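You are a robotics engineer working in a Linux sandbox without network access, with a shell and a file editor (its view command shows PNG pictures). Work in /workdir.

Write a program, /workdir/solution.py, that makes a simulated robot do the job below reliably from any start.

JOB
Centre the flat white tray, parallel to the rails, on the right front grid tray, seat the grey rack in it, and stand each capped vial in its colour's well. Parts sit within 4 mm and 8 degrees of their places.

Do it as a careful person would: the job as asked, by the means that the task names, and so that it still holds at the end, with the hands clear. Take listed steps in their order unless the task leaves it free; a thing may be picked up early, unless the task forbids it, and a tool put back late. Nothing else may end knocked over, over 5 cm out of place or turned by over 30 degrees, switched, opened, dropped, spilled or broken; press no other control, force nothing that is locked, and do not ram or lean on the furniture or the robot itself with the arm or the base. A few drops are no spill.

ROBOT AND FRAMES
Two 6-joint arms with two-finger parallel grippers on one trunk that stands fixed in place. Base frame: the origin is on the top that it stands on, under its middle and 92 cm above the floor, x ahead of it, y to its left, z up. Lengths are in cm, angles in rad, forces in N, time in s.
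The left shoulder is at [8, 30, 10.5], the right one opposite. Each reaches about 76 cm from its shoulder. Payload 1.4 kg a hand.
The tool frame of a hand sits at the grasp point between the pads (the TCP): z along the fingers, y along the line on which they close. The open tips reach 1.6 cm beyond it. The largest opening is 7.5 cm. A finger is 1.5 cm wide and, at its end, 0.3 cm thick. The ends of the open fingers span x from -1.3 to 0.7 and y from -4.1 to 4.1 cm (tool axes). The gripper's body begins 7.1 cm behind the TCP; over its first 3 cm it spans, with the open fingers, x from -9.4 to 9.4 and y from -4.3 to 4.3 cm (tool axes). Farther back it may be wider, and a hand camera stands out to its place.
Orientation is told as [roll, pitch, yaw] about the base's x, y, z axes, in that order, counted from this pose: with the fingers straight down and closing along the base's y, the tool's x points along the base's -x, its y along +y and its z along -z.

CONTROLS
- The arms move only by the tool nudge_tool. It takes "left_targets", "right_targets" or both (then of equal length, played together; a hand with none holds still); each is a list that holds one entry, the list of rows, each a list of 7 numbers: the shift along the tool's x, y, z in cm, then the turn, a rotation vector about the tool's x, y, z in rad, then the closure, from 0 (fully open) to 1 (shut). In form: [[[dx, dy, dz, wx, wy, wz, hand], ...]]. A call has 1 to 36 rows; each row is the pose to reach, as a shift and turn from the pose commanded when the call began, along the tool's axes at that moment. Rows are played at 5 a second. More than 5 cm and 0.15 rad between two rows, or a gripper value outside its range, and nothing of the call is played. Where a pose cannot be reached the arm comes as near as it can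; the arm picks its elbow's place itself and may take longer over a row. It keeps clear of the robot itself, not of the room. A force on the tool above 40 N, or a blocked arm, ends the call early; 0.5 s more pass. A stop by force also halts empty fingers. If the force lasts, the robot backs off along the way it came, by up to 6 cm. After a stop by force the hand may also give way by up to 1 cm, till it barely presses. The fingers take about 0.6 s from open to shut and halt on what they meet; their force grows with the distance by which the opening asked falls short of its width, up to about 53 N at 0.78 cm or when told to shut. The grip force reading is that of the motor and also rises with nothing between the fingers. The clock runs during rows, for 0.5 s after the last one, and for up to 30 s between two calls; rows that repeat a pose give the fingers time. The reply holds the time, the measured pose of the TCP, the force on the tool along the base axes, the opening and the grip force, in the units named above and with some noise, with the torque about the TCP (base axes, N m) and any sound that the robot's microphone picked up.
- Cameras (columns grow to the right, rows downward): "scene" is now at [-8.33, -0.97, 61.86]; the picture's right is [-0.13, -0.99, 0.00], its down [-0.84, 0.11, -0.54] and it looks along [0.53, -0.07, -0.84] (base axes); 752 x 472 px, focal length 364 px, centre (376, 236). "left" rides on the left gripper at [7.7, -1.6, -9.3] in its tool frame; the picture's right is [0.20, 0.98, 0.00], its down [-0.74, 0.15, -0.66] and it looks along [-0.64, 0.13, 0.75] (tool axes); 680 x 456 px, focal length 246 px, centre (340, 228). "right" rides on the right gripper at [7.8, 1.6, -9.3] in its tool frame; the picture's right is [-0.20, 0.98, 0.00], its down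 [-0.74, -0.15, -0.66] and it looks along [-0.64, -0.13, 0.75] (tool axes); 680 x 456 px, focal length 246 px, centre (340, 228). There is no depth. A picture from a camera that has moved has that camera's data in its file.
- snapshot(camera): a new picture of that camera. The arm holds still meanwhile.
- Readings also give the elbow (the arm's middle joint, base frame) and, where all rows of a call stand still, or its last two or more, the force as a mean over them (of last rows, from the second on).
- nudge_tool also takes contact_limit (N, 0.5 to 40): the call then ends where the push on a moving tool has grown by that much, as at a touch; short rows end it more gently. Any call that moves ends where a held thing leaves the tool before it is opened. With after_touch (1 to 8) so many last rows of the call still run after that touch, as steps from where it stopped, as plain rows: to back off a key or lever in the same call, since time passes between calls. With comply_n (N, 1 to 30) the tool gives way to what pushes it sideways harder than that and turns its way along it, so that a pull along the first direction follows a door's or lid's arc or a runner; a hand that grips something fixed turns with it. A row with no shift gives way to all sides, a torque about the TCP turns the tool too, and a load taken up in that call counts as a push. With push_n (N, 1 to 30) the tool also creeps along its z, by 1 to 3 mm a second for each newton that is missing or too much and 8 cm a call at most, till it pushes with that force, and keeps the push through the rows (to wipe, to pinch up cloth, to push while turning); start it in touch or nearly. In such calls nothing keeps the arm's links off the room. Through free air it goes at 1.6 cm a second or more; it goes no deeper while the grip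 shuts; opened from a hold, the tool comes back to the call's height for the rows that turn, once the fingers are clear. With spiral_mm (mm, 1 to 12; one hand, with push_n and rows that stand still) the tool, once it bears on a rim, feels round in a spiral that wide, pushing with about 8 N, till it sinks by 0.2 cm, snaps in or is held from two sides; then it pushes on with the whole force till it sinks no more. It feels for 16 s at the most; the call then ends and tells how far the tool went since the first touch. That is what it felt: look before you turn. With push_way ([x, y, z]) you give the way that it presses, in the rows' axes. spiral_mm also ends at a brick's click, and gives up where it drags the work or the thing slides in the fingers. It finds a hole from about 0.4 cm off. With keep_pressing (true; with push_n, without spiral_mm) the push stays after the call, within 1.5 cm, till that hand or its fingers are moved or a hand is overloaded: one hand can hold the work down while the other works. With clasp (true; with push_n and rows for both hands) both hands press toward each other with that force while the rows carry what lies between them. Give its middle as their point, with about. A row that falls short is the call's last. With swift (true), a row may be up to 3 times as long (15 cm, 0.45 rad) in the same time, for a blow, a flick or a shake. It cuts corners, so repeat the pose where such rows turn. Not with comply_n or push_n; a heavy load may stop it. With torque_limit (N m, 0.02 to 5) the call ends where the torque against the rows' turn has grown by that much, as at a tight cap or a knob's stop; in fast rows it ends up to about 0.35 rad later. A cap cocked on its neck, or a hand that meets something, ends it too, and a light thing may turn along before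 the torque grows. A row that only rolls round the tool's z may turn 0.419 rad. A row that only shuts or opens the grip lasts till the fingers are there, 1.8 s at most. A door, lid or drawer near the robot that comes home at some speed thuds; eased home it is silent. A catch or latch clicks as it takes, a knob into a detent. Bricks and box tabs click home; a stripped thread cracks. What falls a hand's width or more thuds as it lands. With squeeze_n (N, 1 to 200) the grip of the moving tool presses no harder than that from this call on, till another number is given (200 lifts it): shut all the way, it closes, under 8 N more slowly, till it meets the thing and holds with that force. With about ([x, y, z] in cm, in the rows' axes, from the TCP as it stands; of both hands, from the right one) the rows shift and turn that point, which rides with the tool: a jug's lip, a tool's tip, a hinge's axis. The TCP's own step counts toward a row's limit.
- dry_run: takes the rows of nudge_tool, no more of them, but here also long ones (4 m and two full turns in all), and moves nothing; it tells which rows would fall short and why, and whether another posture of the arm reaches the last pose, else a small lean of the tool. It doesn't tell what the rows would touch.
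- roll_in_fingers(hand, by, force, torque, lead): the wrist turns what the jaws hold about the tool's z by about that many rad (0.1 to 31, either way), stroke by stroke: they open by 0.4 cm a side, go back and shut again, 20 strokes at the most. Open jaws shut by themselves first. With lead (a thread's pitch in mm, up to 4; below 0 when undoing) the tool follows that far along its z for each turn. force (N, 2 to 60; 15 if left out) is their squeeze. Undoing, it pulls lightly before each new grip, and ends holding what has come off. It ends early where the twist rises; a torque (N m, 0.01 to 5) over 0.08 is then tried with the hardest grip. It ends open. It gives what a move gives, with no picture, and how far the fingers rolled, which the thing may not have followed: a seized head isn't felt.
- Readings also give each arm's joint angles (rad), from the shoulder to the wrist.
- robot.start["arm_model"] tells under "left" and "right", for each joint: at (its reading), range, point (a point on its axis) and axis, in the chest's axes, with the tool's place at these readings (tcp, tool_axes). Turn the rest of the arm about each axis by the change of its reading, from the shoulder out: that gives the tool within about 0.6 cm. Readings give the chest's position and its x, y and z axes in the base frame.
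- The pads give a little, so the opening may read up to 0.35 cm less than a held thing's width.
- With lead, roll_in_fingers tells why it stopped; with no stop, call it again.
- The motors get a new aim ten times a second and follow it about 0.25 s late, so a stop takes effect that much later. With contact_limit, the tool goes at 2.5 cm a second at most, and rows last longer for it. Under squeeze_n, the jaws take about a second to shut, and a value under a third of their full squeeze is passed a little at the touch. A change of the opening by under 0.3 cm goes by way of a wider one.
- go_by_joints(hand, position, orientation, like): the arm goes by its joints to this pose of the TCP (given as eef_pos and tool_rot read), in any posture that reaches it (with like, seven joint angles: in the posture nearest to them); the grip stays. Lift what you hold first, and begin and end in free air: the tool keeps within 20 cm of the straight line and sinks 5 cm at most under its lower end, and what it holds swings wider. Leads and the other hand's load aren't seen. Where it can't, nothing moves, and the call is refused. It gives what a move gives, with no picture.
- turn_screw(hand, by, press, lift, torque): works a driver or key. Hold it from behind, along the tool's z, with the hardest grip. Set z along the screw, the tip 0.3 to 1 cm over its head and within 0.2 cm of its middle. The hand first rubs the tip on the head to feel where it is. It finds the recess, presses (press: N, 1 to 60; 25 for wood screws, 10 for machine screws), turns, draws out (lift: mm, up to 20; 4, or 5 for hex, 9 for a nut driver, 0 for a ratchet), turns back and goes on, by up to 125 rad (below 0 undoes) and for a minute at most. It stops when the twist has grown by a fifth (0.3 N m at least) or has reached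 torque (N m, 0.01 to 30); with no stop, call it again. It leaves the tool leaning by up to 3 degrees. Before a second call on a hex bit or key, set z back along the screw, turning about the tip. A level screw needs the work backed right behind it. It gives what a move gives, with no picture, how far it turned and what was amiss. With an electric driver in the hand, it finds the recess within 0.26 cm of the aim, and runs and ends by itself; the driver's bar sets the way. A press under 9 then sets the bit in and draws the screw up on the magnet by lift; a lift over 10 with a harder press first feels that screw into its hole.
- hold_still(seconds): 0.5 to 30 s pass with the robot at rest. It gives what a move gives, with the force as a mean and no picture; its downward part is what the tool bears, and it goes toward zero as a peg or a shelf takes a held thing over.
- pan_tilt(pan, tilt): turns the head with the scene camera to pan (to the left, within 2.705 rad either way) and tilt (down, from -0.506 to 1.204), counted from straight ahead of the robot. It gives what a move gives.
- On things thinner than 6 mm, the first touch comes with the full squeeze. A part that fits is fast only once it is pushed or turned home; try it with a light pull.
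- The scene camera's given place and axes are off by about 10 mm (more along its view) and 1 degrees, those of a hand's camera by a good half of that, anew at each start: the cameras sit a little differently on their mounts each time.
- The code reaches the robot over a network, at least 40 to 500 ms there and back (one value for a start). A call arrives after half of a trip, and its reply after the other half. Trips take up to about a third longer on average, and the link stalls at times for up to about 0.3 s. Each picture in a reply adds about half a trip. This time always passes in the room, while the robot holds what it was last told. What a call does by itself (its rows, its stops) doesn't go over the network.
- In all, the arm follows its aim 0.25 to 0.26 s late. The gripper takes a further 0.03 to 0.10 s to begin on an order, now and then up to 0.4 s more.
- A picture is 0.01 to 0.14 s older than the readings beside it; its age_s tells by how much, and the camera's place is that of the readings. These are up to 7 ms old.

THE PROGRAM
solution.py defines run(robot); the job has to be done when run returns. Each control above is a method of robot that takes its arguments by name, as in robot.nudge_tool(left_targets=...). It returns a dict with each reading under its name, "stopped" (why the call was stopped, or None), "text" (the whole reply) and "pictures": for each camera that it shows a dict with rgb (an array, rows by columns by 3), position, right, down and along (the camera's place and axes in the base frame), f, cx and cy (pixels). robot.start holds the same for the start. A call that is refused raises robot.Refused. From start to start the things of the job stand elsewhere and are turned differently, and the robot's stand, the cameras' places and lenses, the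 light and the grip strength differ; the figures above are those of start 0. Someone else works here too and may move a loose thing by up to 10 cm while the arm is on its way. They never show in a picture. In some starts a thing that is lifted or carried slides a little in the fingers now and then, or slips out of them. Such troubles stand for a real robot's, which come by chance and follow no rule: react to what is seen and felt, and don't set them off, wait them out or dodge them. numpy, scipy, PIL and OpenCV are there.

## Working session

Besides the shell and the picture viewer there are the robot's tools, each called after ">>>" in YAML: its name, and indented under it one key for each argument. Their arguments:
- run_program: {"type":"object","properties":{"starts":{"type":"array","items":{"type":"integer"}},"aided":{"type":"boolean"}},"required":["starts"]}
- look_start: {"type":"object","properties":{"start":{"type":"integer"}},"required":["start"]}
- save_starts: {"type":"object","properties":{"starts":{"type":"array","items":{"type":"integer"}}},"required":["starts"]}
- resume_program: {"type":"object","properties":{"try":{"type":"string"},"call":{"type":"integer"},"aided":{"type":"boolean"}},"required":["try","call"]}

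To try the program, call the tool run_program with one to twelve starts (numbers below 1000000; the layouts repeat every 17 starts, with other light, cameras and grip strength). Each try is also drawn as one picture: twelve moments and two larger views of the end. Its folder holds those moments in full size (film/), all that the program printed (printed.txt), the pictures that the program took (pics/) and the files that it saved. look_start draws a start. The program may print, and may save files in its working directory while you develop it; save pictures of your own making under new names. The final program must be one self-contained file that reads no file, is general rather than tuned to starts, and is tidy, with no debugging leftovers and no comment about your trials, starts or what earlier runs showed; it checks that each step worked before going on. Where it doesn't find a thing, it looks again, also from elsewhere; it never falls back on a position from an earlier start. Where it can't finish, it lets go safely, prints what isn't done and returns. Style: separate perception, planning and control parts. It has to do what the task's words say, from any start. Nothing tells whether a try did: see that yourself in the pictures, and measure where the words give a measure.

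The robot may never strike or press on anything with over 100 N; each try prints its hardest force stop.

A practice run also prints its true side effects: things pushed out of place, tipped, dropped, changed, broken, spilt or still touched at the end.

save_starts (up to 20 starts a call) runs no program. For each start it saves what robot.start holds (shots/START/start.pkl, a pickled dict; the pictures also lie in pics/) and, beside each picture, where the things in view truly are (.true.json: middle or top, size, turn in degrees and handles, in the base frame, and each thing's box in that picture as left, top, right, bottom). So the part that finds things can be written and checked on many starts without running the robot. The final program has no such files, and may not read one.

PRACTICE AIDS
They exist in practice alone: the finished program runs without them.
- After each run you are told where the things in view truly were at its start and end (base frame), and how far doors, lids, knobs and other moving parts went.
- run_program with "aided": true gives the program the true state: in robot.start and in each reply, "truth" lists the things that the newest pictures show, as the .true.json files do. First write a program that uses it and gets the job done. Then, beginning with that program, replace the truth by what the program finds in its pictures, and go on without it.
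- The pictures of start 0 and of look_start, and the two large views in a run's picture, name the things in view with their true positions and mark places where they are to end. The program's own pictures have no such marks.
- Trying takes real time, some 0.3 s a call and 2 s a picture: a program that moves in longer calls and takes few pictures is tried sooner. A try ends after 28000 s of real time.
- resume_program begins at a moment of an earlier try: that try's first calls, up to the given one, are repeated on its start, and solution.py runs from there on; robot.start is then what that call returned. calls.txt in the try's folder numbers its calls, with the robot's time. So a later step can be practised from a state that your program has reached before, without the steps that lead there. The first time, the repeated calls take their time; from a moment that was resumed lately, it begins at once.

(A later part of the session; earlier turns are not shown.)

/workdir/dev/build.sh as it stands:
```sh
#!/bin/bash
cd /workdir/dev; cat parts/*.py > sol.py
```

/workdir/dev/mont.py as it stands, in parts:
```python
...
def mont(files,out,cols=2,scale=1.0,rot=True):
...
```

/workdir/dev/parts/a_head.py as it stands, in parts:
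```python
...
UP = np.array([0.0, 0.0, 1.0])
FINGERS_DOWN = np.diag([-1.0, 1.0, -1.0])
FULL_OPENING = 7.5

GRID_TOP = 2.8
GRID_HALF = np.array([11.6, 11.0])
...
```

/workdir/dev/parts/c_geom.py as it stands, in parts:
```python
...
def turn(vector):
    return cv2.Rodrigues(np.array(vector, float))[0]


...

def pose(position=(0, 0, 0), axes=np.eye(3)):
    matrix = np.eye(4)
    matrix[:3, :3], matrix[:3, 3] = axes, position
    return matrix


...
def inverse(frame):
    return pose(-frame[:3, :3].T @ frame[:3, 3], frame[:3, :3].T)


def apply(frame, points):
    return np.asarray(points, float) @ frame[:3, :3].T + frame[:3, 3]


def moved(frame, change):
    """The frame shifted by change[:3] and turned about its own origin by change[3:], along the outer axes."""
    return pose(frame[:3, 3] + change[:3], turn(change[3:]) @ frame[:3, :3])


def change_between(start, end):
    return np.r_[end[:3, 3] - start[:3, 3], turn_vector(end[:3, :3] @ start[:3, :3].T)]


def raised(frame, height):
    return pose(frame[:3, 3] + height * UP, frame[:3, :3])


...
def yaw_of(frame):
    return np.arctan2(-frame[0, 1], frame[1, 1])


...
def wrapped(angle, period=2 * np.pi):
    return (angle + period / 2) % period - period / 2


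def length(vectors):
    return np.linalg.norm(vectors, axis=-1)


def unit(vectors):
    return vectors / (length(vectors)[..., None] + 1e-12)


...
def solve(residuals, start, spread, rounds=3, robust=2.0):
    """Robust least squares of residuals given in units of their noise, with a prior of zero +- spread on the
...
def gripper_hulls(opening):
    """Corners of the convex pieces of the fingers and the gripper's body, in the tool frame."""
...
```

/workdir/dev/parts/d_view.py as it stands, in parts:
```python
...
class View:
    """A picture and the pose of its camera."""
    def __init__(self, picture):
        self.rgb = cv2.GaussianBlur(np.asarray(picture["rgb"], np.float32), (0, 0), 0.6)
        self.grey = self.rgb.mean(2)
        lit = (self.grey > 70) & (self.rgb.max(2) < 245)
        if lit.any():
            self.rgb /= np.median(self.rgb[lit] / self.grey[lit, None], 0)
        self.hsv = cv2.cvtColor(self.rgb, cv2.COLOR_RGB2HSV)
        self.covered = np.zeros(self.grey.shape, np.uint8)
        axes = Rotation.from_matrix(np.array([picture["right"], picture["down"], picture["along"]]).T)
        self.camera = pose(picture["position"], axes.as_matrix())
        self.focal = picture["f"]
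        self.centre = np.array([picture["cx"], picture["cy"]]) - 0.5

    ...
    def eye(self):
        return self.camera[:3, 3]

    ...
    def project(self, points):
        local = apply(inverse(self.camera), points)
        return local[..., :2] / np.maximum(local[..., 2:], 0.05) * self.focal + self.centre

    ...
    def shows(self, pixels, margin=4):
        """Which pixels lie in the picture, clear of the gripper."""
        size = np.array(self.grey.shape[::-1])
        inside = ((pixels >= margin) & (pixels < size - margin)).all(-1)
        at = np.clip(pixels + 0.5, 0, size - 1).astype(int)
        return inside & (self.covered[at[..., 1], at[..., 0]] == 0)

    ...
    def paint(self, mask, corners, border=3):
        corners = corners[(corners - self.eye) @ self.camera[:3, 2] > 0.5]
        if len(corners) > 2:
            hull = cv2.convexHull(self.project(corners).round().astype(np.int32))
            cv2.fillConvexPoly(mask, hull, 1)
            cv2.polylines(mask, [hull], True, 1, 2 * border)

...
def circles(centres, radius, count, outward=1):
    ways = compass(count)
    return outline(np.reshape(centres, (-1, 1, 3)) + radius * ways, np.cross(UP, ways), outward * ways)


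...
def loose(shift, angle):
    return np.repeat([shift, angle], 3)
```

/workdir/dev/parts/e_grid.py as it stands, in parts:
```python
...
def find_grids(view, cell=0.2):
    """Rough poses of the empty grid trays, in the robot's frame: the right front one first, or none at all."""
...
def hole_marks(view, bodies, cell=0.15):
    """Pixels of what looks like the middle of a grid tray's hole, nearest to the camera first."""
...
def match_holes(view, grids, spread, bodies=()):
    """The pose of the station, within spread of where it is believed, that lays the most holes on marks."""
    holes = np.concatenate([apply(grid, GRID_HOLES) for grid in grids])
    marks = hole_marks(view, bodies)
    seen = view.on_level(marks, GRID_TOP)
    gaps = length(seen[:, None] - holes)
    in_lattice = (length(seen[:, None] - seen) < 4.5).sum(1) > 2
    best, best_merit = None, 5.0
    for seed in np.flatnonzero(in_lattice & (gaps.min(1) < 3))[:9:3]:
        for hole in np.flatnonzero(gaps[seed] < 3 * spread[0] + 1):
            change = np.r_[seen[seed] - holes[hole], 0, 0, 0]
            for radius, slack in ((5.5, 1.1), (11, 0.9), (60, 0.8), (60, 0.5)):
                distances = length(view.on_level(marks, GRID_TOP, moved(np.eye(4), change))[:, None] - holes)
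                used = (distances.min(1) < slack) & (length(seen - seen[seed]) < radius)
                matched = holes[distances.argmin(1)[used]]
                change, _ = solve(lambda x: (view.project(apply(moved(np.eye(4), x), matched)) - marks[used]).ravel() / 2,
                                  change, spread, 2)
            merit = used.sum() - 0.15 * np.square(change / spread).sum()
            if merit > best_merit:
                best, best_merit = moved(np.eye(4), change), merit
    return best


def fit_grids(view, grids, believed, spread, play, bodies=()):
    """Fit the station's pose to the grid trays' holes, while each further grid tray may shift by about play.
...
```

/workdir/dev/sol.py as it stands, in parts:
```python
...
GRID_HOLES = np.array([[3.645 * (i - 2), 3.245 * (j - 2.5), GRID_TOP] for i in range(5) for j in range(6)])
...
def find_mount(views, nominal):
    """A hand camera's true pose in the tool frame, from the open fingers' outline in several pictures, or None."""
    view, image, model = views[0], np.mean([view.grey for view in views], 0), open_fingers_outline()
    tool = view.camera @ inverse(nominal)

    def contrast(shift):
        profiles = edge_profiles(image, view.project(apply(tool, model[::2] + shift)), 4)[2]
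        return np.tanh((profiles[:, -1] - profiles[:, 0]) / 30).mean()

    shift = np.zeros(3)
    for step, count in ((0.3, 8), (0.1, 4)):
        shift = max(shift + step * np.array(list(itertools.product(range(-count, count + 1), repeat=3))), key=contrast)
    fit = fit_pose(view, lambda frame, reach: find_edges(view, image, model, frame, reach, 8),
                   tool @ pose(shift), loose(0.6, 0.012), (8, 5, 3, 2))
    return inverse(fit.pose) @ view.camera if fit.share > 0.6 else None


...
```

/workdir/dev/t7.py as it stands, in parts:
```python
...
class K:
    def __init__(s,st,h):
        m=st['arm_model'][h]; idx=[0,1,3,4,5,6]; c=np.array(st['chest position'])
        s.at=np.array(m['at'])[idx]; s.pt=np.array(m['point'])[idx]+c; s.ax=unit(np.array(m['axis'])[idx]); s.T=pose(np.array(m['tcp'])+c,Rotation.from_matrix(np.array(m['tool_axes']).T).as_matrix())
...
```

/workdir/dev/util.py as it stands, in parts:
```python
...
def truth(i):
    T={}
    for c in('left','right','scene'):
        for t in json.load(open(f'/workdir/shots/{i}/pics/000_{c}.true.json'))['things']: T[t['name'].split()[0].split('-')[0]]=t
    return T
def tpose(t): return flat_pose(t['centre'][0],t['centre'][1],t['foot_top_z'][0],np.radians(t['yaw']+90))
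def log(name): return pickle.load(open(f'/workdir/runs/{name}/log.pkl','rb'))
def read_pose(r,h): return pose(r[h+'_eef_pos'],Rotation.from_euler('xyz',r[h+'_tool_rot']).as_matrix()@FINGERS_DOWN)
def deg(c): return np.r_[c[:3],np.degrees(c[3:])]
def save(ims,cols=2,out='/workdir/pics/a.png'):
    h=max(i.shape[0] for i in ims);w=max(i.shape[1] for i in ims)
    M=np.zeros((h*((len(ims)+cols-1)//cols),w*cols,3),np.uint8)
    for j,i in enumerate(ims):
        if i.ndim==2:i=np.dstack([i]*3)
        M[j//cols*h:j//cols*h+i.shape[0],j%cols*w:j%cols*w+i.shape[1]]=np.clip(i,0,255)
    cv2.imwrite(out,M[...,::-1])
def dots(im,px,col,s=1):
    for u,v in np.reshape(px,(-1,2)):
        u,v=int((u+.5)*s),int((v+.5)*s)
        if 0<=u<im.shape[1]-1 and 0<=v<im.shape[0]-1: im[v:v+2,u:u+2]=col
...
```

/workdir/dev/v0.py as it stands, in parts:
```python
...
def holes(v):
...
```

```bash
cd /workdir/dev; python - <<'E'
from util import *
np.set_printoptions(precision=1)
for name in ('004_start2','004_start9'):
    L=log(name); last=None
    for tag,r in L:
        if tag[0] in('step','hold'):
            q=np.delete(r['right_joint angles'],2)
            print(tag[0],'lag',(tag[4]-q)*1e3,'moved',None if last is None else (q-last)*1e3, r['right_wrist_force']); last=q
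    print(r['text'] if 'text' in r else '')
print([r['text'] for t,r in L if t[0]=='step'][0]); print([r for t,r in L if t[0]=='step'][0]['right_joint angles'],[r for t,r in L if t[0]=='step'][0]['right_eef_pos'])
E
cat /workdir/runs/004_start2/calls.txt | sed -n 55,60p; ls /workdir/runs/004_start2 /workdir/runs/004_start2/pics | head -20; cat /workdir/runs/004_start2/pics/005_right.json
```

```text
step lag [ 6.4 -9.7 14.6  9.9  7.4 12.3] moved None [1.6, 0.6, 0.3]
step lag [ 6.9 -0.2 10.6 16.9 13.4 15.3] moved [ 7. -2. 14. 18. 19. 37.] [1.8, 0.3, 1.9]
step lag [ 3.4  7.3 13.6 15.9 10.4 15.3] moved [11.  0.  7. 26. 28. 40.] [1.0, 0.3, 1.4]
step lag [ 7.9 14.8 11.6 16.9 16.4 15.3] moved [ 3.  0. 12. 24. 19. 40.] [1.0, -0.6, -0.2]
step lag [ 7.4 12.3 13.6  9.9 12.4 14.3] moved [ 2.  4.  0. 12.  9.  9.] [0.7, -0.8, 0.2]
step lag [ 6.9 13.8 11.6 12.9 12.4 15.3] moved [2. 0. 4. 2. 5. 7.] [-0.3, -0.5, 1.2]
hold lag [ 3.9 13.8 11.6  8.9  8.4  7.3] moved [3. 0. 0. 4. 4. 8.] [-0.4, 0.4, 0.6]
step lag [ -1.6   3.3  -2.4 -12.1  -8.6 -10.7] moved [ -5.   0.   0. -14. -18. -38.] [-1.3, -0.2, 0.0]
step lag [ -7.1  -6.2 -10.4 -19.1 -11.6 -15.7] moved [ -2.   2.  -2. -18. -22. -35.] [-1.8, -0.2, -1.4]
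step lag [-10.1 -21.2 -16.4 -20.1 -20.6 -22.7] moved [-12.   0. -14. -49. -41. -73.] [-0.4, -0.6, -2.2]
hold lag [ -8.1 -21.2 -14.4 -15.1 -15.6 -11.7] moved [ -2.   0.  -2.  -5.  -5. -11.] [-0.8, 0.9, -2.0]
step lag [-10.6 -21.7 -19.4 -17.1 -16.6 -18.7] moved [ -5.  -7.  -5. -23. -24. -33.] [-0.8, 0.4, -1.4]
step lag [ -7.1 -20.2 -19.4 -18.1 -15.6 -20.7] moved [-11.  -9. -10. -24. -26. -38.] [-1.5, 0.6, -1.3]
step lag [ -9.6 -20.7 -22.4 -15.1 -15.6 -20.7] moved [ -5.  -7.  -7. -28. -25. -40.] [-0.6, 1.1, -1.5]
step lag [-10.1 -23.2 -14.4 -21.1 -16.6 -20.7] moved [ -7.  -5. -18. -19. -24. -40.] [-0.7, 0.8, -1.0]
step lag [ -8.6 -24.7 -11.4 -22.1 -14.6 -15.7] moved [ -3.   0.  -5.  -4.  -7. -13.] [-0.6, 0.6, -1.5]
step lag [ -8.1 -24.2 -13.4 -19.1 -12.6 -11.7] moved [ -2.  -2.   0.  -8.  -7. -12.] [-0.9, 0.1, -1.0]
hold lag [ -8.1 -22.2 -11.4 -19.1 -12.6  -9.7] moved [ 0. -2. -2.  0.  0. -2.] [0.2, -0.2, -0.7]
step lag [ 4.9 -2.2  8.6 25.9 12.4 21.3] moved [ 5. -2.  4. 15. 35. 65.] [3.6, 1.4, 1.2]
step lag [ 8.9 12.8  4.6 17.9 14.4 19.3] moved [11.  0. 24. 58. 48. 82.] [0.4, 0.3, 1.0]
hold lag [ 5.9 12.8  2.6 15.9  7.4 10.3] moved [3. 0. 2. 2. 7. 9.] [1.5, -0.6, 1.3]
step lag [ 8.9 18.8 12.6 15.9 15.4 20.3] moved [12.  9. 10. 50. 42. 70.] [0.1, 0.4, 1.1]
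step lag [ 5.9 17.8 14.6 16.9 16.4 24.3] moved [18. 16. 18. 49. 49. 76.] [0.1, -0.1, 1.4]
taken
step lag [ 4.5 22.2 -7.2 12.1 13.  16. ] moved None [-1.0, -1.1, -0.1]
step lag [ 5.  22.7  2.8 19.1 12.  18. ] moved [ 7.  7.  0. 18. 26. 38.] [0.3, -0.9, 0.4]
step lag [ 9.5 16.2 12.8 15.1 16.  18. ] moved [ 3. 14.  0. 29. 21. 40.] [-0.7, -0.5, 0.9]
step lag [ 8.  16.7 15.8 14.1 15.  18. ] moved [ 9.  7.  7. 26. 26. 40.] [1.3, -1.1, 1.2]
step lag [ 6.5 18.2 13.8 13.1  9.  15. ] moved [ 3.  0.  4.  6. 11. 11.] [-0.3, -0.7, 0.3]
step lag [ 6.  17.7 13.8 13.1 11.  16. ] moved [2. 2. 2. 5. 3. 7.] [1.3, 0.2, 1.3]
hold lag [ 6.  17.7  8.8 13.1  9.  13. ] moved [0. 0. 5. 0. 2. 3.] [0.4, -0.4, 0.1]
step lag [ -1.5   7.2  -3.2 -17.9 -12.  -19. ] moved [ -3.   0.  -2.  -4. -14. -24.] [-0.9, -0.6, -1.4]
step lag [ -7.    1.7 -13.2 -13.9 -11.  -17. ] moved [ -2.  -2.   0. -29. -26. -42.] [-1.7, 0.5, -0.2]
step lag [ -8.  -13.3 -11.2 -24.9 -19.  -24. ] moved [-14.   0. -22. -39. -42. -73.] [-1.3, -0.2, -1.4]
hold lag [ -6.  -13.3  -7.2 -21.9  -8.  -10. ] moved [ -2.   0.  -4.  -3. -11. -14.] [-1.9, 0.1, -1.7]
step lag [ -8.5 -20.8 -15.2 -20.9 -12.  -15. ] moved [ -5.   0.  -2. -26. -21. -35.] [0.3, -1.1, -2.1]
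step lag [ -7.  -27.3 -17.2 -18.9 -11.  -18. ] moved [ -9.  -1.  -8. -27. -26. -37.] [1.1, 0.9, -1.0]
step lag [ -6.5 -27.8 -16.2 -16.9  -8.  -13. ] moved [ -8.  -7. -11. -27. -28. -45.] [0.3, 0.2, -1.6]
step lag [ -8.  -35.3  -5.2 -21.9 -14.  -16. ] moved [ -6.   0. -21. -20. -19. -37.] [-0.5, 0.8, -1.5]
step lag [ -9.5 -30.8  -7.2 -19.9 -14.  -14. ] moved [  0.  -6.   0.  -7.  -5. -10.] [-0.8, 0.1, -1.6]
step lag [ -6.  -27.3  -7.2 -16.9 -12.  -17. ] moved [-5. -5. -2. -8. -7. -5.] [0.1, 0.9, -0.2]
hold lag [ -6.  -25.3  -6.2 -14.9 -12.  -17. ] moved [ 0. -2. -1. -2.  0.  0.] [1.7, 0.7, -1.8]
step lag [ 7.  -9.3 16.8 19.1 17.  29. ] moved [ 5.  2.  1. 26. 31. 50.] [2.8, 1.0, 1.6]
step lag [ 6.   5.7 16.8 17.1 13.  23. ] moved [16.  0. 20. 52. 54. 86.] [1.3, 0.9, 0.3]
hold lag [ 4.   5.7 13.8 13.1  6.  13. ] moved [ 2.  0.  3.  4.  7. 10.] [1.4, 0.7, 2.1]
step lag [ 4.  18.7 15.8 18.1 14.  21. ] moved [15.  2. 18. 45. 42. 72.] [1.5, -0.2, 1.2]
step lag [ 5.  21.7  8.8 17.1 11.  18. ] moved [14. 12. 27. 51. 53. 83.] [1.4, -0.7, 2.0]
taken
time: 38.9
left_eef_pos: [39.74, 29.4, 11.79]
left_tool_rot: [-0.011, 0.002, 0.004]
left_wrist_force: [0.8, -0.7, -0.2]
left_ft_torque: [0.03, 0.01, 0.01]
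left_width: 7.48
left_grip_force: 0.1
left_joint angles: [0.01, 0.429, 0.0, 1.33, 1.384, 1.56, 0.014]
left_elbow: [18.88, 29.71, 34.35]
right_eef_pos: [37.39, -11.01, 13.06]
right_tool_rot: [-0.005, -0.157, 0.763]
right_wrist_force: [-1.0, -1.1, -0.1]
right_ft_torque: [0.02, -0.04, 0.06]
right_width: 7.49
right_grip_force: 0.0
right_joint angles: [0.557, 0.394, 0.0, 1.312, 1.281, 1.543, -0.204]
right_elbow: [16.44, -23.53, 34.92]
right joints allow a turn about the tool's z of: [2.269, -1.92]
chest position: [0.01, -0.0, 10.5]
chest axes: [[1.0, 0.0, 0.0], [0.0, 1.0, 0.0], [0.0, 0.0, 1.0]]
head pan, tilt: [-0.058, 1.014]
[0.557, 0.394, 0.0, 1.312, 1.281, 1.543, -0.204] [37.39, -11.01, 13.06]
55 46.7 s nudge_tool
56 47.8 s nudge_tool
57 49.0 s nudge_tool
58 50.1 s nudge_tool
59 51.3 s nudge_tool
60 52.4 s nudge_tool
/workdir/runs/004_start2:
calls.txt
film
film.png
log.pkl
pics
printed.txt
solution.py

/workdir/runs/004_start2/pics:
000_left.json
000_left.png
000_right.json
000_right.png
000_scene.json
000_scene.png
002_right.json
002_right.png
004_right.json
004_right.pngcat: /workdir/runs/004_start2/pics/005_right.json: No such file or directory
```

```bash
cd /workdir/dev; python - <<'E'
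from util import *
np.set_printoptions(precision=3)
L=log('004_start9')
rs=[r for t,r in L if 'left_joint angles' in r]
for r in rs[:14]+rs[40:44]: print(r['time'],r['left_joint angles'],r['left_eef_pos'],r['left_tool_rot'])
print()
for r in rs[-12:]: print(r['time'],r['right_joint angles'],r['right_eef_pos'],r['right_tool_rot'])
Q=np.array([r['right_joint angles'] for r in rs])
for j in (0,1,3,4,5,6):
    st=np.arange(0.0012,0.006,0.000001); sc=abs(np.exp(2j*np.pi*np.unique(Q[:,j])[None]/st[:,None]).mean(1)); print(j,st[sc.argmax()],sc.max().round(2))
E
```

```text
0.0 [0.01, 0.429, 0.0, 1.33, 1.384, 1.56, 0.014] [39.74, 29.42, 11.79] [-0.011, 0.002, 0.004]
1.1 [0.01, 0.429, 0.0, 1.33, 1.384, 1.56, 0.014] [39.74, 29.39, 11.79] [-0.011, 0.002, 0.004]
2.6 [0.01, 0.429, 0.0, 1.33, 1.384, 1.56, 0.014] [39.74, 29.41, 11.79] [-0.011, 0.002, 0.004]
4.0 [0.01, 0.429, 0.0, 1.33, 1.384, 1.56, 0.014] [39.74, 29.39, 11.79] [-0.011, 0.002, 0.004]
5.2 [0.01, 0.429, 0.0, 1.33, 1.384, 1.56, 0.014] [39.74, 29.4, 11.79] [-0.011, 0.002, 0.004]
6.5 [0.01, 0.429, 0.0, 1.33, 1.384, 1.56, 0.014] [39.75, 29.39, 11.79] [-0.011, 0.002, 0.004]
8.2 [0.01, 0.429, 0.0, 1.33, 1.384, 1.56, 0.014] [39.74, 29.4, 11.79] [-0.011, 0.002, 0.004]
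9.7 [0.01, 0.429, 0.0, 1.33, 1.384, 1.56, 0.014] [39.74, 29.39, 11.79] [-0.011, 0.002, 0.004]
11.1 [0.01, 0.429, 0.0, 1.33, 1.384, 1.56, 0.014] [39.74, 29.4, 11.79] [-0.011, 0.002, 0.004]
12.5 [0.01, 0.429, 0.0, 1.33, 1.384, 1.56, 0.014] [39.74, 29.39, 11.79] [-0.011, 0.002, 0.004]
13.9 [0.01, 0.429, 0.0, 1.33, 1.384, 1.56, 0.014] [39.74, 29.41, 11.79] [-0.011, 0.002, 0.004]
15.0 [0.01, 0.429, 0.0, 1.33, 1.384, 1.56, 0.014] [39.74, 29.4, 11.79] [-0.011, 0.002, 0.004]
16.5 [0.01, 0.429, 0.0, 1.33, 1.384, 1.56, 0.014] [39.74, 29.39, 11.79] [-0.011, 0.002, 0.004]
18.0 [0.01, 0.429, 0.0, 1.33, 1.384, 1.56, 0.014] [39.75, 29.4, 11.79] [-0.011, 0.002, 0.004]
55.0 [0.01, 0.429, 0.0, 1.33, 1.384, 1.56, 0.014] [39.74, 29.41, 11.79] [-0.011, 0.002, 0.004]
56.3 [0.01, 0.429, 0.0, 1.33, 1.384, 1.56, 0.014] [39.74, 29.41, 11.79] [-0.011, 0.002, 0.004]
57.4 [0.01, 0.429, 0.0, 1.33, 1.384, 1.56, 0.014] [39.74, 29.4, 11.79] [-0.011, 0.002, 0.004]
58.4 [0.01, 0.429, 0.0, 1.33, 1.384, 1.56, 0.014] [39.74, 29.4, 11.79] [-0.011, 0.002, 0.004]

83.7 [-0.96, -0.024, 0.0, 1.456, 1.522, 1.574, -0.012] [20.21, -50.5, 21.81] [-0.005, -0.188, -0.948]
85.0 [-0.96, -0.024, 0.0, 1.456, 1.522, 1.574, -0.012] [20.2, -50.49, 21.8] [-0.005, -0.188, -0.948]
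86.6 [-0.96, -0.024, 0.0, 1.456, 1.522, 1.574, -0.012] [20.2, -50.48, 21.8] [-0.005, -0.187, -0.948]
88.0 [-0.96, -0.024, 0.0, 1.456, 1.522, 1.574, -0.012] [20.2, -50.48, 21.79] [-0.005, -0.187, -0.948]
89.3 [-0.96, -0.024, 0.0, 1.457, 1.522, 1.574, -0.012] [20.2, -50.47, 21.79] [-0.005, -0.187, -0.948]
91.1 [-0.962, -0.024, 0.0, 1.457, 1.522, 1.573, -0.012] [20.18, -50.47, 21.79] [-0.005, -0.187, -0.949]
93.0 [-0.96, -0.024, 0.0, 1.457, 1.522, 1.573, -0.012] [20.19, -50.45, 21.78] [-0.005, -0.187, -0.948]
94.7 [-0.962, -0.024, 0.0, 1.457, 1.522, 1.573, -0.012] [20.19, -50.45, 21.79] [-0.005, -0.187, -0.948]
96.1 [-0.962, -0.024, 0.0, 1.457, 1.524, 1.573, -0.012] [20.18, -50.46, 21.78] [-0.004, -0.187, -0.95]
98.0 [-0.962, -0.024, 0.0, 1.457, 1.524, 1.573, -0.012] [20.17, -50.45, 21.78] [-0.004, -0.187, -0.95]
100.6 [-0.962, -0.026, 0.0, 1.459, 1.524, 1.573, -0.012] [20.17, -50.44, 21.78] [-0.004, -0.185, -0.95]
102.5 [-0.962, -0.026, 0.0, 1.459, 1.524, 1.573, -0.012] [20.16, -50.44, 21.77] [-0.004, -0.185, -0.95]
0 0.002340999999999904 0.54
1 0.0023429999999999038 0.51
3 0.002340999999999904 0.5
4 0.002339999999999904 0.53
5 0.001745999999999954 0.56
6 0.002341999999999904 0.6
```

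```bash
cd /workdir/dev; cat > parts/h_model.py <<'E'
# ======================================================================================================
# Planning
# ======================================================================================================

class ArmModel:
    """An arm's kinematics: as its motors read it in the robot's frame, and as it truly lies in the station.

    The two differ by the errors: the base's pose, the joints' offsets, their sag under weight, the tool's pose.
    """

    ERROR_SPREAD = np.r_[1.5, 1.5, 0.7, 0.02, 0.02, 0.03, 0.03, 0.03, 0.04, 0.06, 0.06, 0.06,
                         loose(3e-4, 7e-4), loose(0.12, 0.007)]
    ERROR_LEFT = loose(0.07, 0.003)
    STRAIGHTEST_ELBOW = 0.55

    def __init__(self, given, chest):
        self.used = length(np.array(given["axis"])) > 0.5
        self.home, limits, points, axes = (np.array(given[key])[self.used] for key in ("at", "range", "point", "axis"))
        self.points, self.axes = points + chest, unit(axes)
        self.home_tool = pose(np.add(given["tcp"], chest), upright_axes(given["tool_axes"]))
        self.lowest, self.highest = limits[:, 0] + 0.05, limits[:, 1] - 0.05
        self.lowest[2] = self.STRAIGHTEST_ELBOW
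        self.lowest[4], self.highest[4] = self.lowest[4] + 0.4, self.highest[4] - 0.4
        self.robot = np.eye(4)
        self.errors = np.zeros(len(self.ERROR_SPREAD))

    def chain(self, joints):
        """The tool's pose as read, and a point on each joint's axis and that axis, all in the robot's frame."""
        frame, points, axes = np.eye(4), [], []
        for point, axis, angle in zip(self.points, self.axes, joints - self.home):
            points.append(apply(frame, point))
            axes.append(frame[:3, :3] @ axis)
            rotation = turn(angle * axis)
            frame = frame @ pose(point - rotation @ point, rotation)
        return frame @ self.home_tool, np.array(points), np.array(axes)

    def read(self, joints):
        return self.chain(joints)[0]

    def bends(self, joints, errors):
        """By how much each joint truly stands beyond its reading."""
        tool, points, axes = self.chain(joints)
        levers = (np.cross(UP, apply(tool, GRIPPER_CENTRE) - points) * axes).sum(1)
        return errors[6:12] + errors[12:18] * levers

    def tool(self, joints, errors=None):
        """The tool's true pose."""
        errors = self.errors if errors is None else errors
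        return self.robot @ offset(errors[:6]) @ self.read(joints + self.bends(joints, errors)) @ offset(errors[18:])

    def joints_reading(self, read, joints, lowest=-np.inf, highest=np.inf):
        """The joint angles near the given ones that come closest to this pose as read."""
        weights = loose(1.0, 6.0)
        for _ in range(14):
            tool, points, axes = self.chain(joints)
            slopes = np.c_[np.cross(axes, tool[:3, 3] - points), axes] * weights
            wanted = change_between(tool, read) * weights
            for _ in range(2):
                step = np.linalg.solve(slopes @ slopes.T + 0.01 * np.eye(6), slopes @ wanted)
                slopes[(joints <= lowest) & (step < 0) | (joints >= highest) & (step > 0)] = 0
            joints = np.clip(joints + step / max(1, abs(step).max() / 0.5), lowest, highest)
            if abs(step).max() < 2e-4:
                break
        return joints

    def nearest_joints(self, tool, near=None):
        """The joint angles within the limits that truly bring the tool closest to this pose."""
        read = inverse(self.robot @ offset(self.errors[:6])) @ tool @ inverse(offset(self.errors[18:]))
        if near is None:
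            x, y, _ = apply(read, WRIST_POINT) - self.points[0]
            near = self.home + self.axes[:, 2] * (np.arctan2(y, x), 0, 0, 0, 0, wrapped(yaw_of(read) - np.arctan2(y, x)))
        for _ in range(2):
            bends = self.bends(near, self.errors)
            near = self.joints_reading(read, near + bends, self.lowest + bends, self.highest + bends) - bends
        return near

    def joints_for(self, tool, near=None):
        """The joint angles that truly bring the tool to this pose, or None where it is out of reach."""
        joints = self.nearest_joints(tool, near)
        return joints if gap(self.tool(joints), tool) < 0.05 else None

    def learn(self, sightings):
        """Fit the errors to (joints, true tool pose, its covariance). Returns each one's miss in units of noise."""
        scales = [np.linalg.inv(np.linalg.cholesky(doubt + np.diag(self.ERROR_LEFT ** 2))) for _, _, doubt in sightings]

        def residuals(errors):
            return np.array([scale @ change_between(self.tool(joints, errors), tool)
                             for (joints, tool, _), scale in zip(sightings, scales)])

        trust = np.full((len(sightings), 1), 0.1)
        for scale in (30, 15, 8, 4, 3, 3):
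            self.errors, _ = solve(lambda x: (trust * residuals(x)).ravel(), self.errors, self.ERROR_SPREAD, 2, 4.0)
            trust = 1 / np.hypot(1, length(residuals(self.errors))[:, None] / scale)
        return length(residuals(self.errors))


E
python - <<'E'
import re
p='/workdir/dev/parts/c_geom.py'; s=open(p).read()
s=s.replace('''def change_between(start, end):''','''def offset(change):
    return pose(change[:3], turn(change[3:]))


def change_between(start, end):''')
s=s.replace('''def raised(frame''','''def gap(start, end, lever=8.0):
    """How far two poses lie apart; their turn counts as seen at the end of a lever."""
    change = change_between(start, end)
    return max(length(change[:3]), lever * length(change[3:]))


def raised(frame''')
s=s.replace('''def pose(position''','''def upright_axes(rows):
    """The rotation nearest to three rounded axes."""
    return Rotation.from_matrix(np.transpose(rows)).as_matrix()


def pose(position''').replace('upright_axes','true_axes')
open(p,'w').write(s)
p='/workdir/dev/parts/h_model.py'; s=open(p).read().replace('upright_axes','true_axes'); open(p,'w').write(s)
p='/workdir/dev/parts/d_view.py'; s=open(p).read()
s=s.replace('''        axes = Rotation.from_matrix(np.array([picture["right"], picture["down"], picture["along"]]).T)
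        self.camera = pose(picture["position"], axes.as_matrix())
''','''        self.camera = pose(picture["position"], true_axes([picture["right"], picture["down"], picture["along"]]))
''');open(p,'w').write(s)
p='/workdir/dev/parts/e_grid.py'; s=open(p).read()
s=s.replace('moved(np.eye(4), change)','offset(change)').replace('moved(np.eye(4), x)','offset(x)');open(p,'w').write(s)
p='/workdir/dev/parts/a_head.py'; s=open(p).read()
s=s.replace('FULL_OPENING = 7.5\n','FULL_OPENING = 7.5\nGRIPPER_CENTRE, WRIST_POINT = (-4.4, 0, -9), (-4.4, 0, -16.5)\n');open(p,'w').write(s)
E
bash build.sh; cat > t16.py <<'E'
from util import *
def sighting(view,joints,mount,fit):
    tool=inverse(fit.pose)@view.camera@inverse(mount)
    lever=np.eye(6); lever[:3,3:]=np.cross(tool[:3,3],np.eye(3))
    return joints,tool,lever@np.linalg.inv(fit.information+1e-3*np.eye(6))@lever.T
for name in sys.argv[1:]:
    L=log(name); st=L[0][1]
    v=View([r for t,r in L if t==('snap','scene')][0]['pictures']['scene']); G=find_grids(v)
    v.camera=inverse(G[0])@v.camera; grids=[inverse(G[0])@x for x in G]
    fit,grids=fit_grids(v,grids,np.eye(4),loose(2,.03),0.6); print(name,fit.share,[g[:2,3] for g in grids])
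    for h in('right','left'):
        m=ArmModel(st['arm_model'][h],st['chest position']); m.robot=inverse(G[0])
        given=inverse(read_pose(st,h))@View(st['pictures'][h]).camera
        V=[View(r['pictures'][h]) for t,r in L if t==('snap',h)][:14]
        t0=time.time(); mount=find_mount(V[:8],given); print(h,'mount',deg(change_between(given,mount)),deg(change_between(given,find_mount(V[6:],given))),time.time()-t0)
        S=[];Q=[];t0=time.time()
        for v in V:
            read=v.camera@inverse(given); r0=m.robot;m.robot=np.eye(4); q=m.joints_reading(read,m.nearest_joints(read)); m.robot=r0; Q.append(q)
            v.camera=m.tool(q)@mount
            for hull in gripper_hulls(7.5): v.paint(v.covered,apply(m.tool(q),hull))
            b=match_holes(v,grids,loose(3,.08))
            f=None if b is None else fit_grids(v,grids,b,loose(1,.03),.2)[0]
            if f: S.append(sighting(v,q,mount,f))
        print(len(S),m.learn(S).round(0),time.time()-t0)
        S=[]
        for v,q in zip(V,Q):
            v.camera=m.tool(q)@mount
            b=match_holes(v,grids,loose(.4,.015))
            f=None if b is None else fit_grids(v,grids,b,loose(1,.03),.2)[0]
            if f: S.append(sighting(v,q,mount,f))
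        print(len(S),m.learn(S).round(1),time.time()-t0)
        print(deg(m.errors[:6]),np.degrees(m.errors[6:12]),m.errors[12:18]*1e4,deg(m.errors[18:]))
E
python t16.py 004_start2 004_start9 004_start10; python - <<'E'
import sys; sys.path.insert(0,'/workdir/dev')
from mont import *
f=sorted(glob.glob('/workdir/runs/004_start10/pics/*scene.png'))
mont(f[1:5],'/workdir/pics/a.png',2,0.8)
E
```

```text
004_start2 1.0 [array([0., 0.]), array([ 0.  , 22.14])]
right mount [ 0.49  1.43  0.05 -0.87 -0.24  0.64] [ 0.51  1.41  0.04 -0.89 -0.27  0.53] 1.17592453956604
14 [ 2.  1.  2. 47. 36.  2.  3.  1.  3.  2.  1.  2. 63. 14.] 3.297950506210327
14 [ 2.5  1.1  2.3  1.7  1.2  2.1  3.1  0.9  2.7  1.4  1.6  1.3 53.  12.6] 5.251892805099487
[-4.62  0.46 -0.18 -0.84 -0.72 -1.64] [ 1.51  0.04  0.35 -7.08 -2.06  4.05] [ 0.    1.28  0.16  1.52  1.47 -0.  ] [-0.08 -0.02 -0.02  0.44 -0.19  0.07]
left mount [-0.29  0.13  0.47 -0.13 -0.06 -0.23] [-0.28  0.15  0.48 -0.08 -0.1  -0.18] 1.1587474346160889
14 [ 1.  1.  1.  3.  3.  2.  1. 42. 37.  1.  2.  1.  2.  1.] 3.5188748836517334
14 [1.2 1.5 0.7 3.  3.2 2.  1.6 1.4 0.5 1.5 2.  1.3 2.2 1.1] 5.3554229736328125
[-2.45  0.7   0.17  0.03 -0.84  0.88] [ 0.89  0.59  0.11 -0.49  1.35 -2.  ] [0.   0.94 1.49 5.64 5.96 0.  ] [ 0.13  0.01 -0.06 -0.07 -0.15  0.02]
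004_start9 0.9527777777777777 [array([0., 0.]), array([-0.04, 22.24]), array([23.12, -5.23])]
right mount [ 0.33  0.81 -0.64 -0.35  0.05  0.49] [ 0.33  0.8  -0.66 -0.35  0.08  0.48] 1.0967626571655273
14 [24.  3.  2. 32. 49. 13. 41. 17. 28.  2.  8. 32. 19.  7.] 3.48390793800354
14 [13.   3.1  2.2  1.7 13.8 11.5 10.9 14.7  3.3  2.9  7.8  5.8 17.5  7.8] 5.460352182388306
[-1.31 -1.74  0.49  0.03  0.22 -0.49] [ 0.65  0.65  0.17 -0.49  3.16 -0.54] [ 0.    0.12  0.29  2.07 -0.19 -0.  ] [-0.12 -0.21  0.    0.7  -0.31  0.18]
left mount [-0.07 -0.04  0.39  0.37 -0.17  0.17] [-0.09 -0.07  0.39  0.3  -0.09  0.06] 1.1441121101379395
14 [ 2.  3. 11.  9.  6.  4. 10.  7.  6. 14.  4.  3.  6. 12.] 3.339597225189209
14 [ 2.3  2.9 10.7  9.1  6.1  3.9 10.   6.5  5.8 13.1  4.4  2.8  5.6 11.7] 5.309764862060547
[-1.5  -2.02 -0.24  0.38 -0.3  -0.23] [ 0.98  0.5  -1.22 -2.97 -0.45 -3.1 ] [0.   0.54 1.37 6.05 7.39 0.  ] [ 0.13  0.02 -0.07 -0.33  0.19  0.02]
004_start10 0.9034722222222222 [array([0., 0.]), array([-0.02, 22.34]), array([23.29, -5.5 ])]
right mount [-0.26 -0.29  0.66  0.3  -0.7   0.36] [-0.25 -0.28  0.65  0.31 -0.73  0.36] 1.0892503261566162
13 [ 1.  3. 34.  2.  3. 33. 35.  1.  1.  2.  2.  3.  2.] 2.9640557765960693
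14 [1.4 3.1 2.1 2.1 2.4 4.  4.  4.1 1.  1.3 1.7 2.3 3.3 2.5] 4.927138090133667
[ 2.19  1.9   0.74 -0.28 -0.61  1.31] [-0.5   0.75  1.81  0.92  0.51  4.65] [ 0.    1.1   0.43 -0.05  4.43  0.  ] [ 0.08  0.12 -0.06  0.36  0.06 -0.04]
left mount [ 0.35  0.26 -0.06  0.29  0.01 -0.24] [ 0.36  0.25 -0.06  0.28 -0.05 -0.25] 1.0979795455932617
14 [3. 1. 2. 1. 0. 1. 1. 0. 1. 2. 1. 1. 2. 2.] 3.4017691612243652
14 [2.6 1.3 1.8 1.5 0.4 1.  0.9 0.4 1.2 1.6 1.  1.4 1.7 1.8] 5.290552377700806
[ 1.39  3.35 -0.23  0.18 -0.51 -0.06] [-0.42  0.02 -0.11  0.34 -0.12  1.42] [ 0.    2.1   0.18  3.83  9.82 -0.  ] [-0.07 -0.16 -0.11 -0.17 -0.21  0.12]
```

View /workdir/pics/a.png

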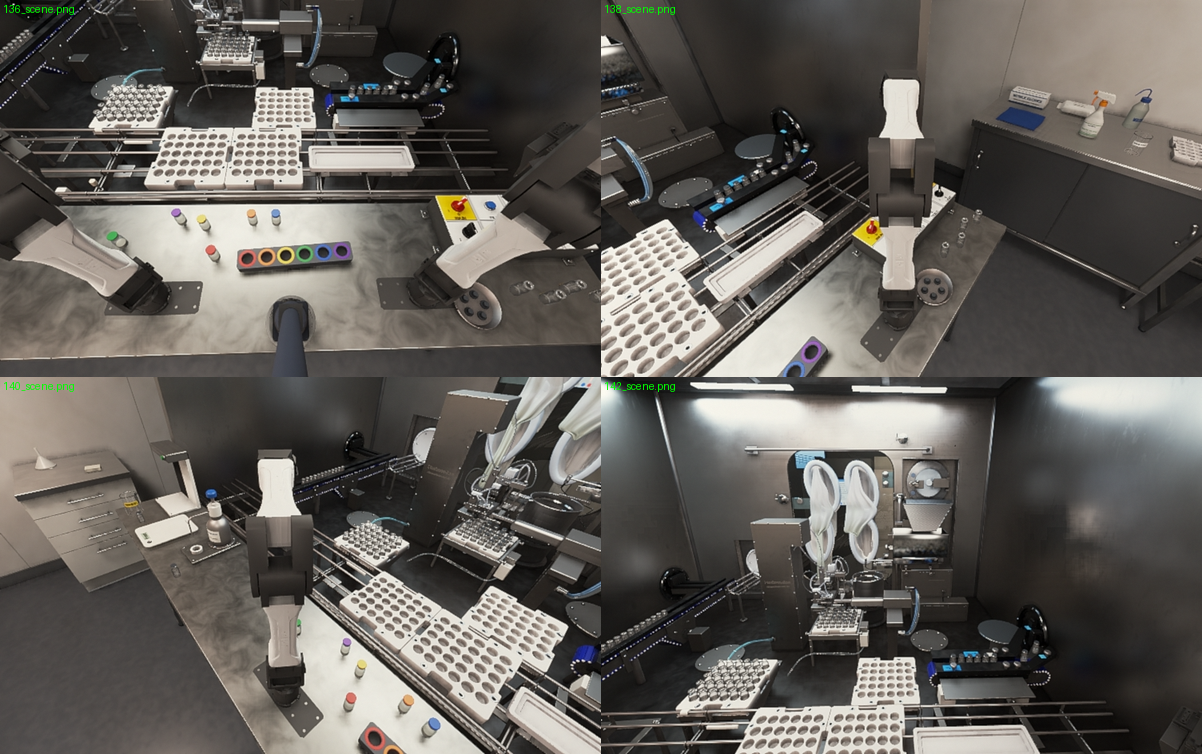

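```bash
cd /workdir/dev; python - <<'E'
p='/workdir/dev/parts/e_grid.py'; s=open(p).read()
s=s.replace('''            merit = used.sum() - 0.15 * np.square(change / spread).sum()
''','''            bare = apply(offset(change), holes[distances.min(0) > 1])
            bare = bare[view.shows(view.project(bare), 15) & (length(bare - view.eye) < 32)]
            merit = used.sum() - 0.6 * len(bare) - 0.15 * np.square(change / spread).sum()
''').replace('None, 5.0','None, 3.0');open(p,'w').write(s)
s=open('t16.py').read()
s=s.replace("            if f: S.append(sighting(v,q,mount,f))\n        print(len(S),m.learn(S).round(0)","            if f: S.append(sighting(v,q,mount,f)); print('  ',deg(change_between(read,g@S[-1][1])),f.agreeing,round(f.share,2),len(hole_marks(v,())),S[-1][1][:3,3],round(np.degrees(yaw_of(read))))\n        print(len(S),m.learn(S).round(0)")
s=s.replace("    for h in('right','left'):","    g=tpose(truth(int(name.split('start')[1]))['central']); print(deg(change_between(g,G[0])))\n    for h in('right','left'):")
open('t16.py','w').write(s)
E
bash build.sh; python t16.py 004_start2
```

```text
004_start2 1.0 [array([0., 0.]), array([ 0.  , 22.14])]
[-2.75  1.3   0.    0.    0.    0.5 ]
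right mount [ 0.49  1.43  0.05 -0.87 -0.24  0.64] [ 0.51  1.41  0.04 -0.89 -0.27  0.53] 1.1044464111328125
   [-2.02  2.62  0.23  6.59 -1.67 -3.66] 753 1.0 48 [-23.55  14.09  17.9 ] 7
   [-0.63  0.09  0.52  1.8  -7.31 -4.76] 457 0.98 39 [-11.95 -24.11  15.3 ] 92
   [-0.92  1.64  0.1   4.64 -4.9  -3.97] 539 1.0 49 [-13.5   -3.26  16.06] 51
   [ 1.81  5.65 -0.06  5.88 -3.06 -4.43] 454 0.63 40 [-25.53  -0.05  17.21] 53
   [ 1.93  2.44  0.07  6.04 -2.41 -4.3 ] 665 0.8 48 [-24.98   3.86  15.36] 6
   [-1.54  2.34 -0.15  5.47 -3.43 -4.75] 513 0.99 42 [-24.65   4.21  14.34] 27
   [-0.75  1.38  0.3   4.35 -5.42 -4.76] 541 1.0 54 [-10.27  -5.65  17.18] 52
   [-0.72  1.13  0.96  4.24 -5.72 -3.56] 594 1.0 38 [-15.27 -11.9   19.5 ] 32
   [-0.56 -0.02  0.49  1.32 -7.16 -4.98] 272 0.99 34 [ -7.43 -24.98  14.6 ] 58
   [-1.07  1.76  0.49  5.1  -4.6  -4.14] 582 0.98 36 [-22.13  -8.44  18.48] 55
   [-0.97  1.85  0.23  5.06 -4.83 -4.22] 706 1.0 39 [-23.17  -7.53  17.29] 26
   [-1.65  2.26  0.53  6.4  -2.85 -3.77] 866 0.99 50 [-25.61  -0.7   17.74] 18
   [-3.75  2.23  3.75  9.01 -8.06 -3.83] 656 0.81 28 [-6.73  7.82 19.34] 6
   [-1.3   1.28 -0.86  2.67 -2.21 -4.41] 368 1.0 33 [-27.15   9.54  11.77] -33
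14 [ 2.  1.  2. 47. 36.  2.  3.  1.  3.  2.  1.  2. 63. 14.] 3.640890598297119
14 [ 2.5  1.1  2.3  1.7  1.2  2.1  3.1  0.9  2.7  1.4  1.6  1.3 53.  12.6] 5.416669130325317
[-4.62  0.46 -0.18 -0.84 -0.72 -1.64] [ 1.51  0.04  0.35 -7.08 -2.06  4.05] [ 0.    1.28  0.16  1.52  1.47 -0.  ] [-0.08 -0.02 -0.02  0.44 -0.19  0.07]
left mount [-0.29  0.13  0.47 -0.13 -0.06 -0.23] [-0.28  0.15  0.48 -0.08 -0.1  -0.18] 1.0828468799591064
   [ 0.2   0.01 -0.08  1.79 -2.14 -1.9 ] 784 0.96 53 [-27.39  13.34  12.89] -42
   [ 0.28  0.03  0.28  1.48 -0.9  -1.88] 404 0.96 53 [-5.46 30.6  14.23] -75
   [ 0.22  0.02  0.09  1.5  -1.64 -2.25] 472 0.97 65 [-7.63 18.56 18.13] -80
   [-0.11  0.35  0.21  2.12 -1.6  -1.86] 721 0.93 51 [-24.    21.78  19.26] -30
   [ 0.11  0.12  0.12  2.14 -0.89 -1.43] 474 0.98 51 [-2.02 27.6  15.02] -39
   [-0.08 -0.2   0.05  2.32 -1.3  -1.97] 698 0.98 68 [-3.88  8.38 19.37] -22
   [-0.1   0.13  0.26  1.95 -0.62 -1.63] 355 0.85 42 [-9.91 37.03 16.92] -53
   [ 0.03  0.33  0.14  1.09 -0.61 -2.66] 271 0.92 28 [-20.81  38.71  14.56] -15
   [ 3.68  0.02 -0.03  1.43 -2.2  -2.24] 639 0.74 50 [-24.25  10.34  18.69] -42
   [ 0.01  0.05 -0.07  1.43 -1.82 -2.84] 523 0.92 47 [-26.99  15.07  14.24] 8
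   [ 0.14  0.16  0.13  1.68 -1.43 -1.59] 497 0.98 53 [-5.45 21.83 19.18] -66
   [-0.14  0.27  0.24  2.05 -0.93 -1.8 ] 381 0.87 36 [-18.99  34.96  15.38] -48
   [ 0.18 -0.    0.09  1.22 -1.69 -2.66] 761 0.96 65 [-20.81  15.31  15.61] -45
   [ 0.22 -0.01  0.4   1.38 -0.75 -2.21] 311 0.86 48 [-13.18  33.3   16.1 ] -81
14 [ 1.  1.  1.  3.  3.  2.  2.  1. 37.  1.  2.  1.  2.  1.] 3.852756977081299
14 [1.2 1.5 0.7 3.  3.2 2.1 1.6 1.4 0.5 1.5 2.  1.3 2.2 1.1] 5.68170952796936
[-2.45  0.7   0.18  0.03 -0.84  0.88] [ 0.89  0.6   0.11 -0.51  1.35 -2.01] [0.   0.94 1.5  5.65 5.94 0.  ] [ 0.12  0.01 -0.06 -0.06 -0.14  0.02]
```

```bash
cd /workdir/dev; cat > t17.py <<'E'
from util import *
L=log('004_start2'); st=L[0][1]
v=View([r for t,r in L if t==('snap','scene')][0]['pictures']['scene']); G=find_grids(v)
v.camera=inverse(G[0])@v.camera; grids=[inverse(G[0])@x for x in G]
fit,grids=fit_grids(v,grids,np.eye(4),loose(2,.03),0.6); ims=[v.rgb]
for h,i in(('right',3),('right',4),('left',8)):
    m=ArmModel(st['arm_model'][h],st['chest position']); m.robot=inverse(G[0])
    given=inverse(read_pose(st,h))@View(st['pictures'][h]).camera
    V=[View(r['pictures'][h]) for t,r in L if t==('snap',h)][:14]; mount=find_mount(V[:8],given); v=V[i]
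    read=v.camera@inverse(given); v.camera=m.robot@read@mount
    for hull in gripper_hulls(7.5): v.paint(v.covered,apply(m.robot@read,hull))
    b=match_holes(v,grids,loose(3,.08)); im=v.rgb.copy(); dots(im,hole_marks(v,())+[[[0,0]],[[1,1]]],(255,0,0))
    for g in grids: dots(im,v.project(apply(b@g,circles(GRID_HOLES,1.43,16)[:,0])),(0,255,0))
    ims.append(im[::-1,::-1])
save(ims)
E
python t17.py
```

```text
(no output)
```

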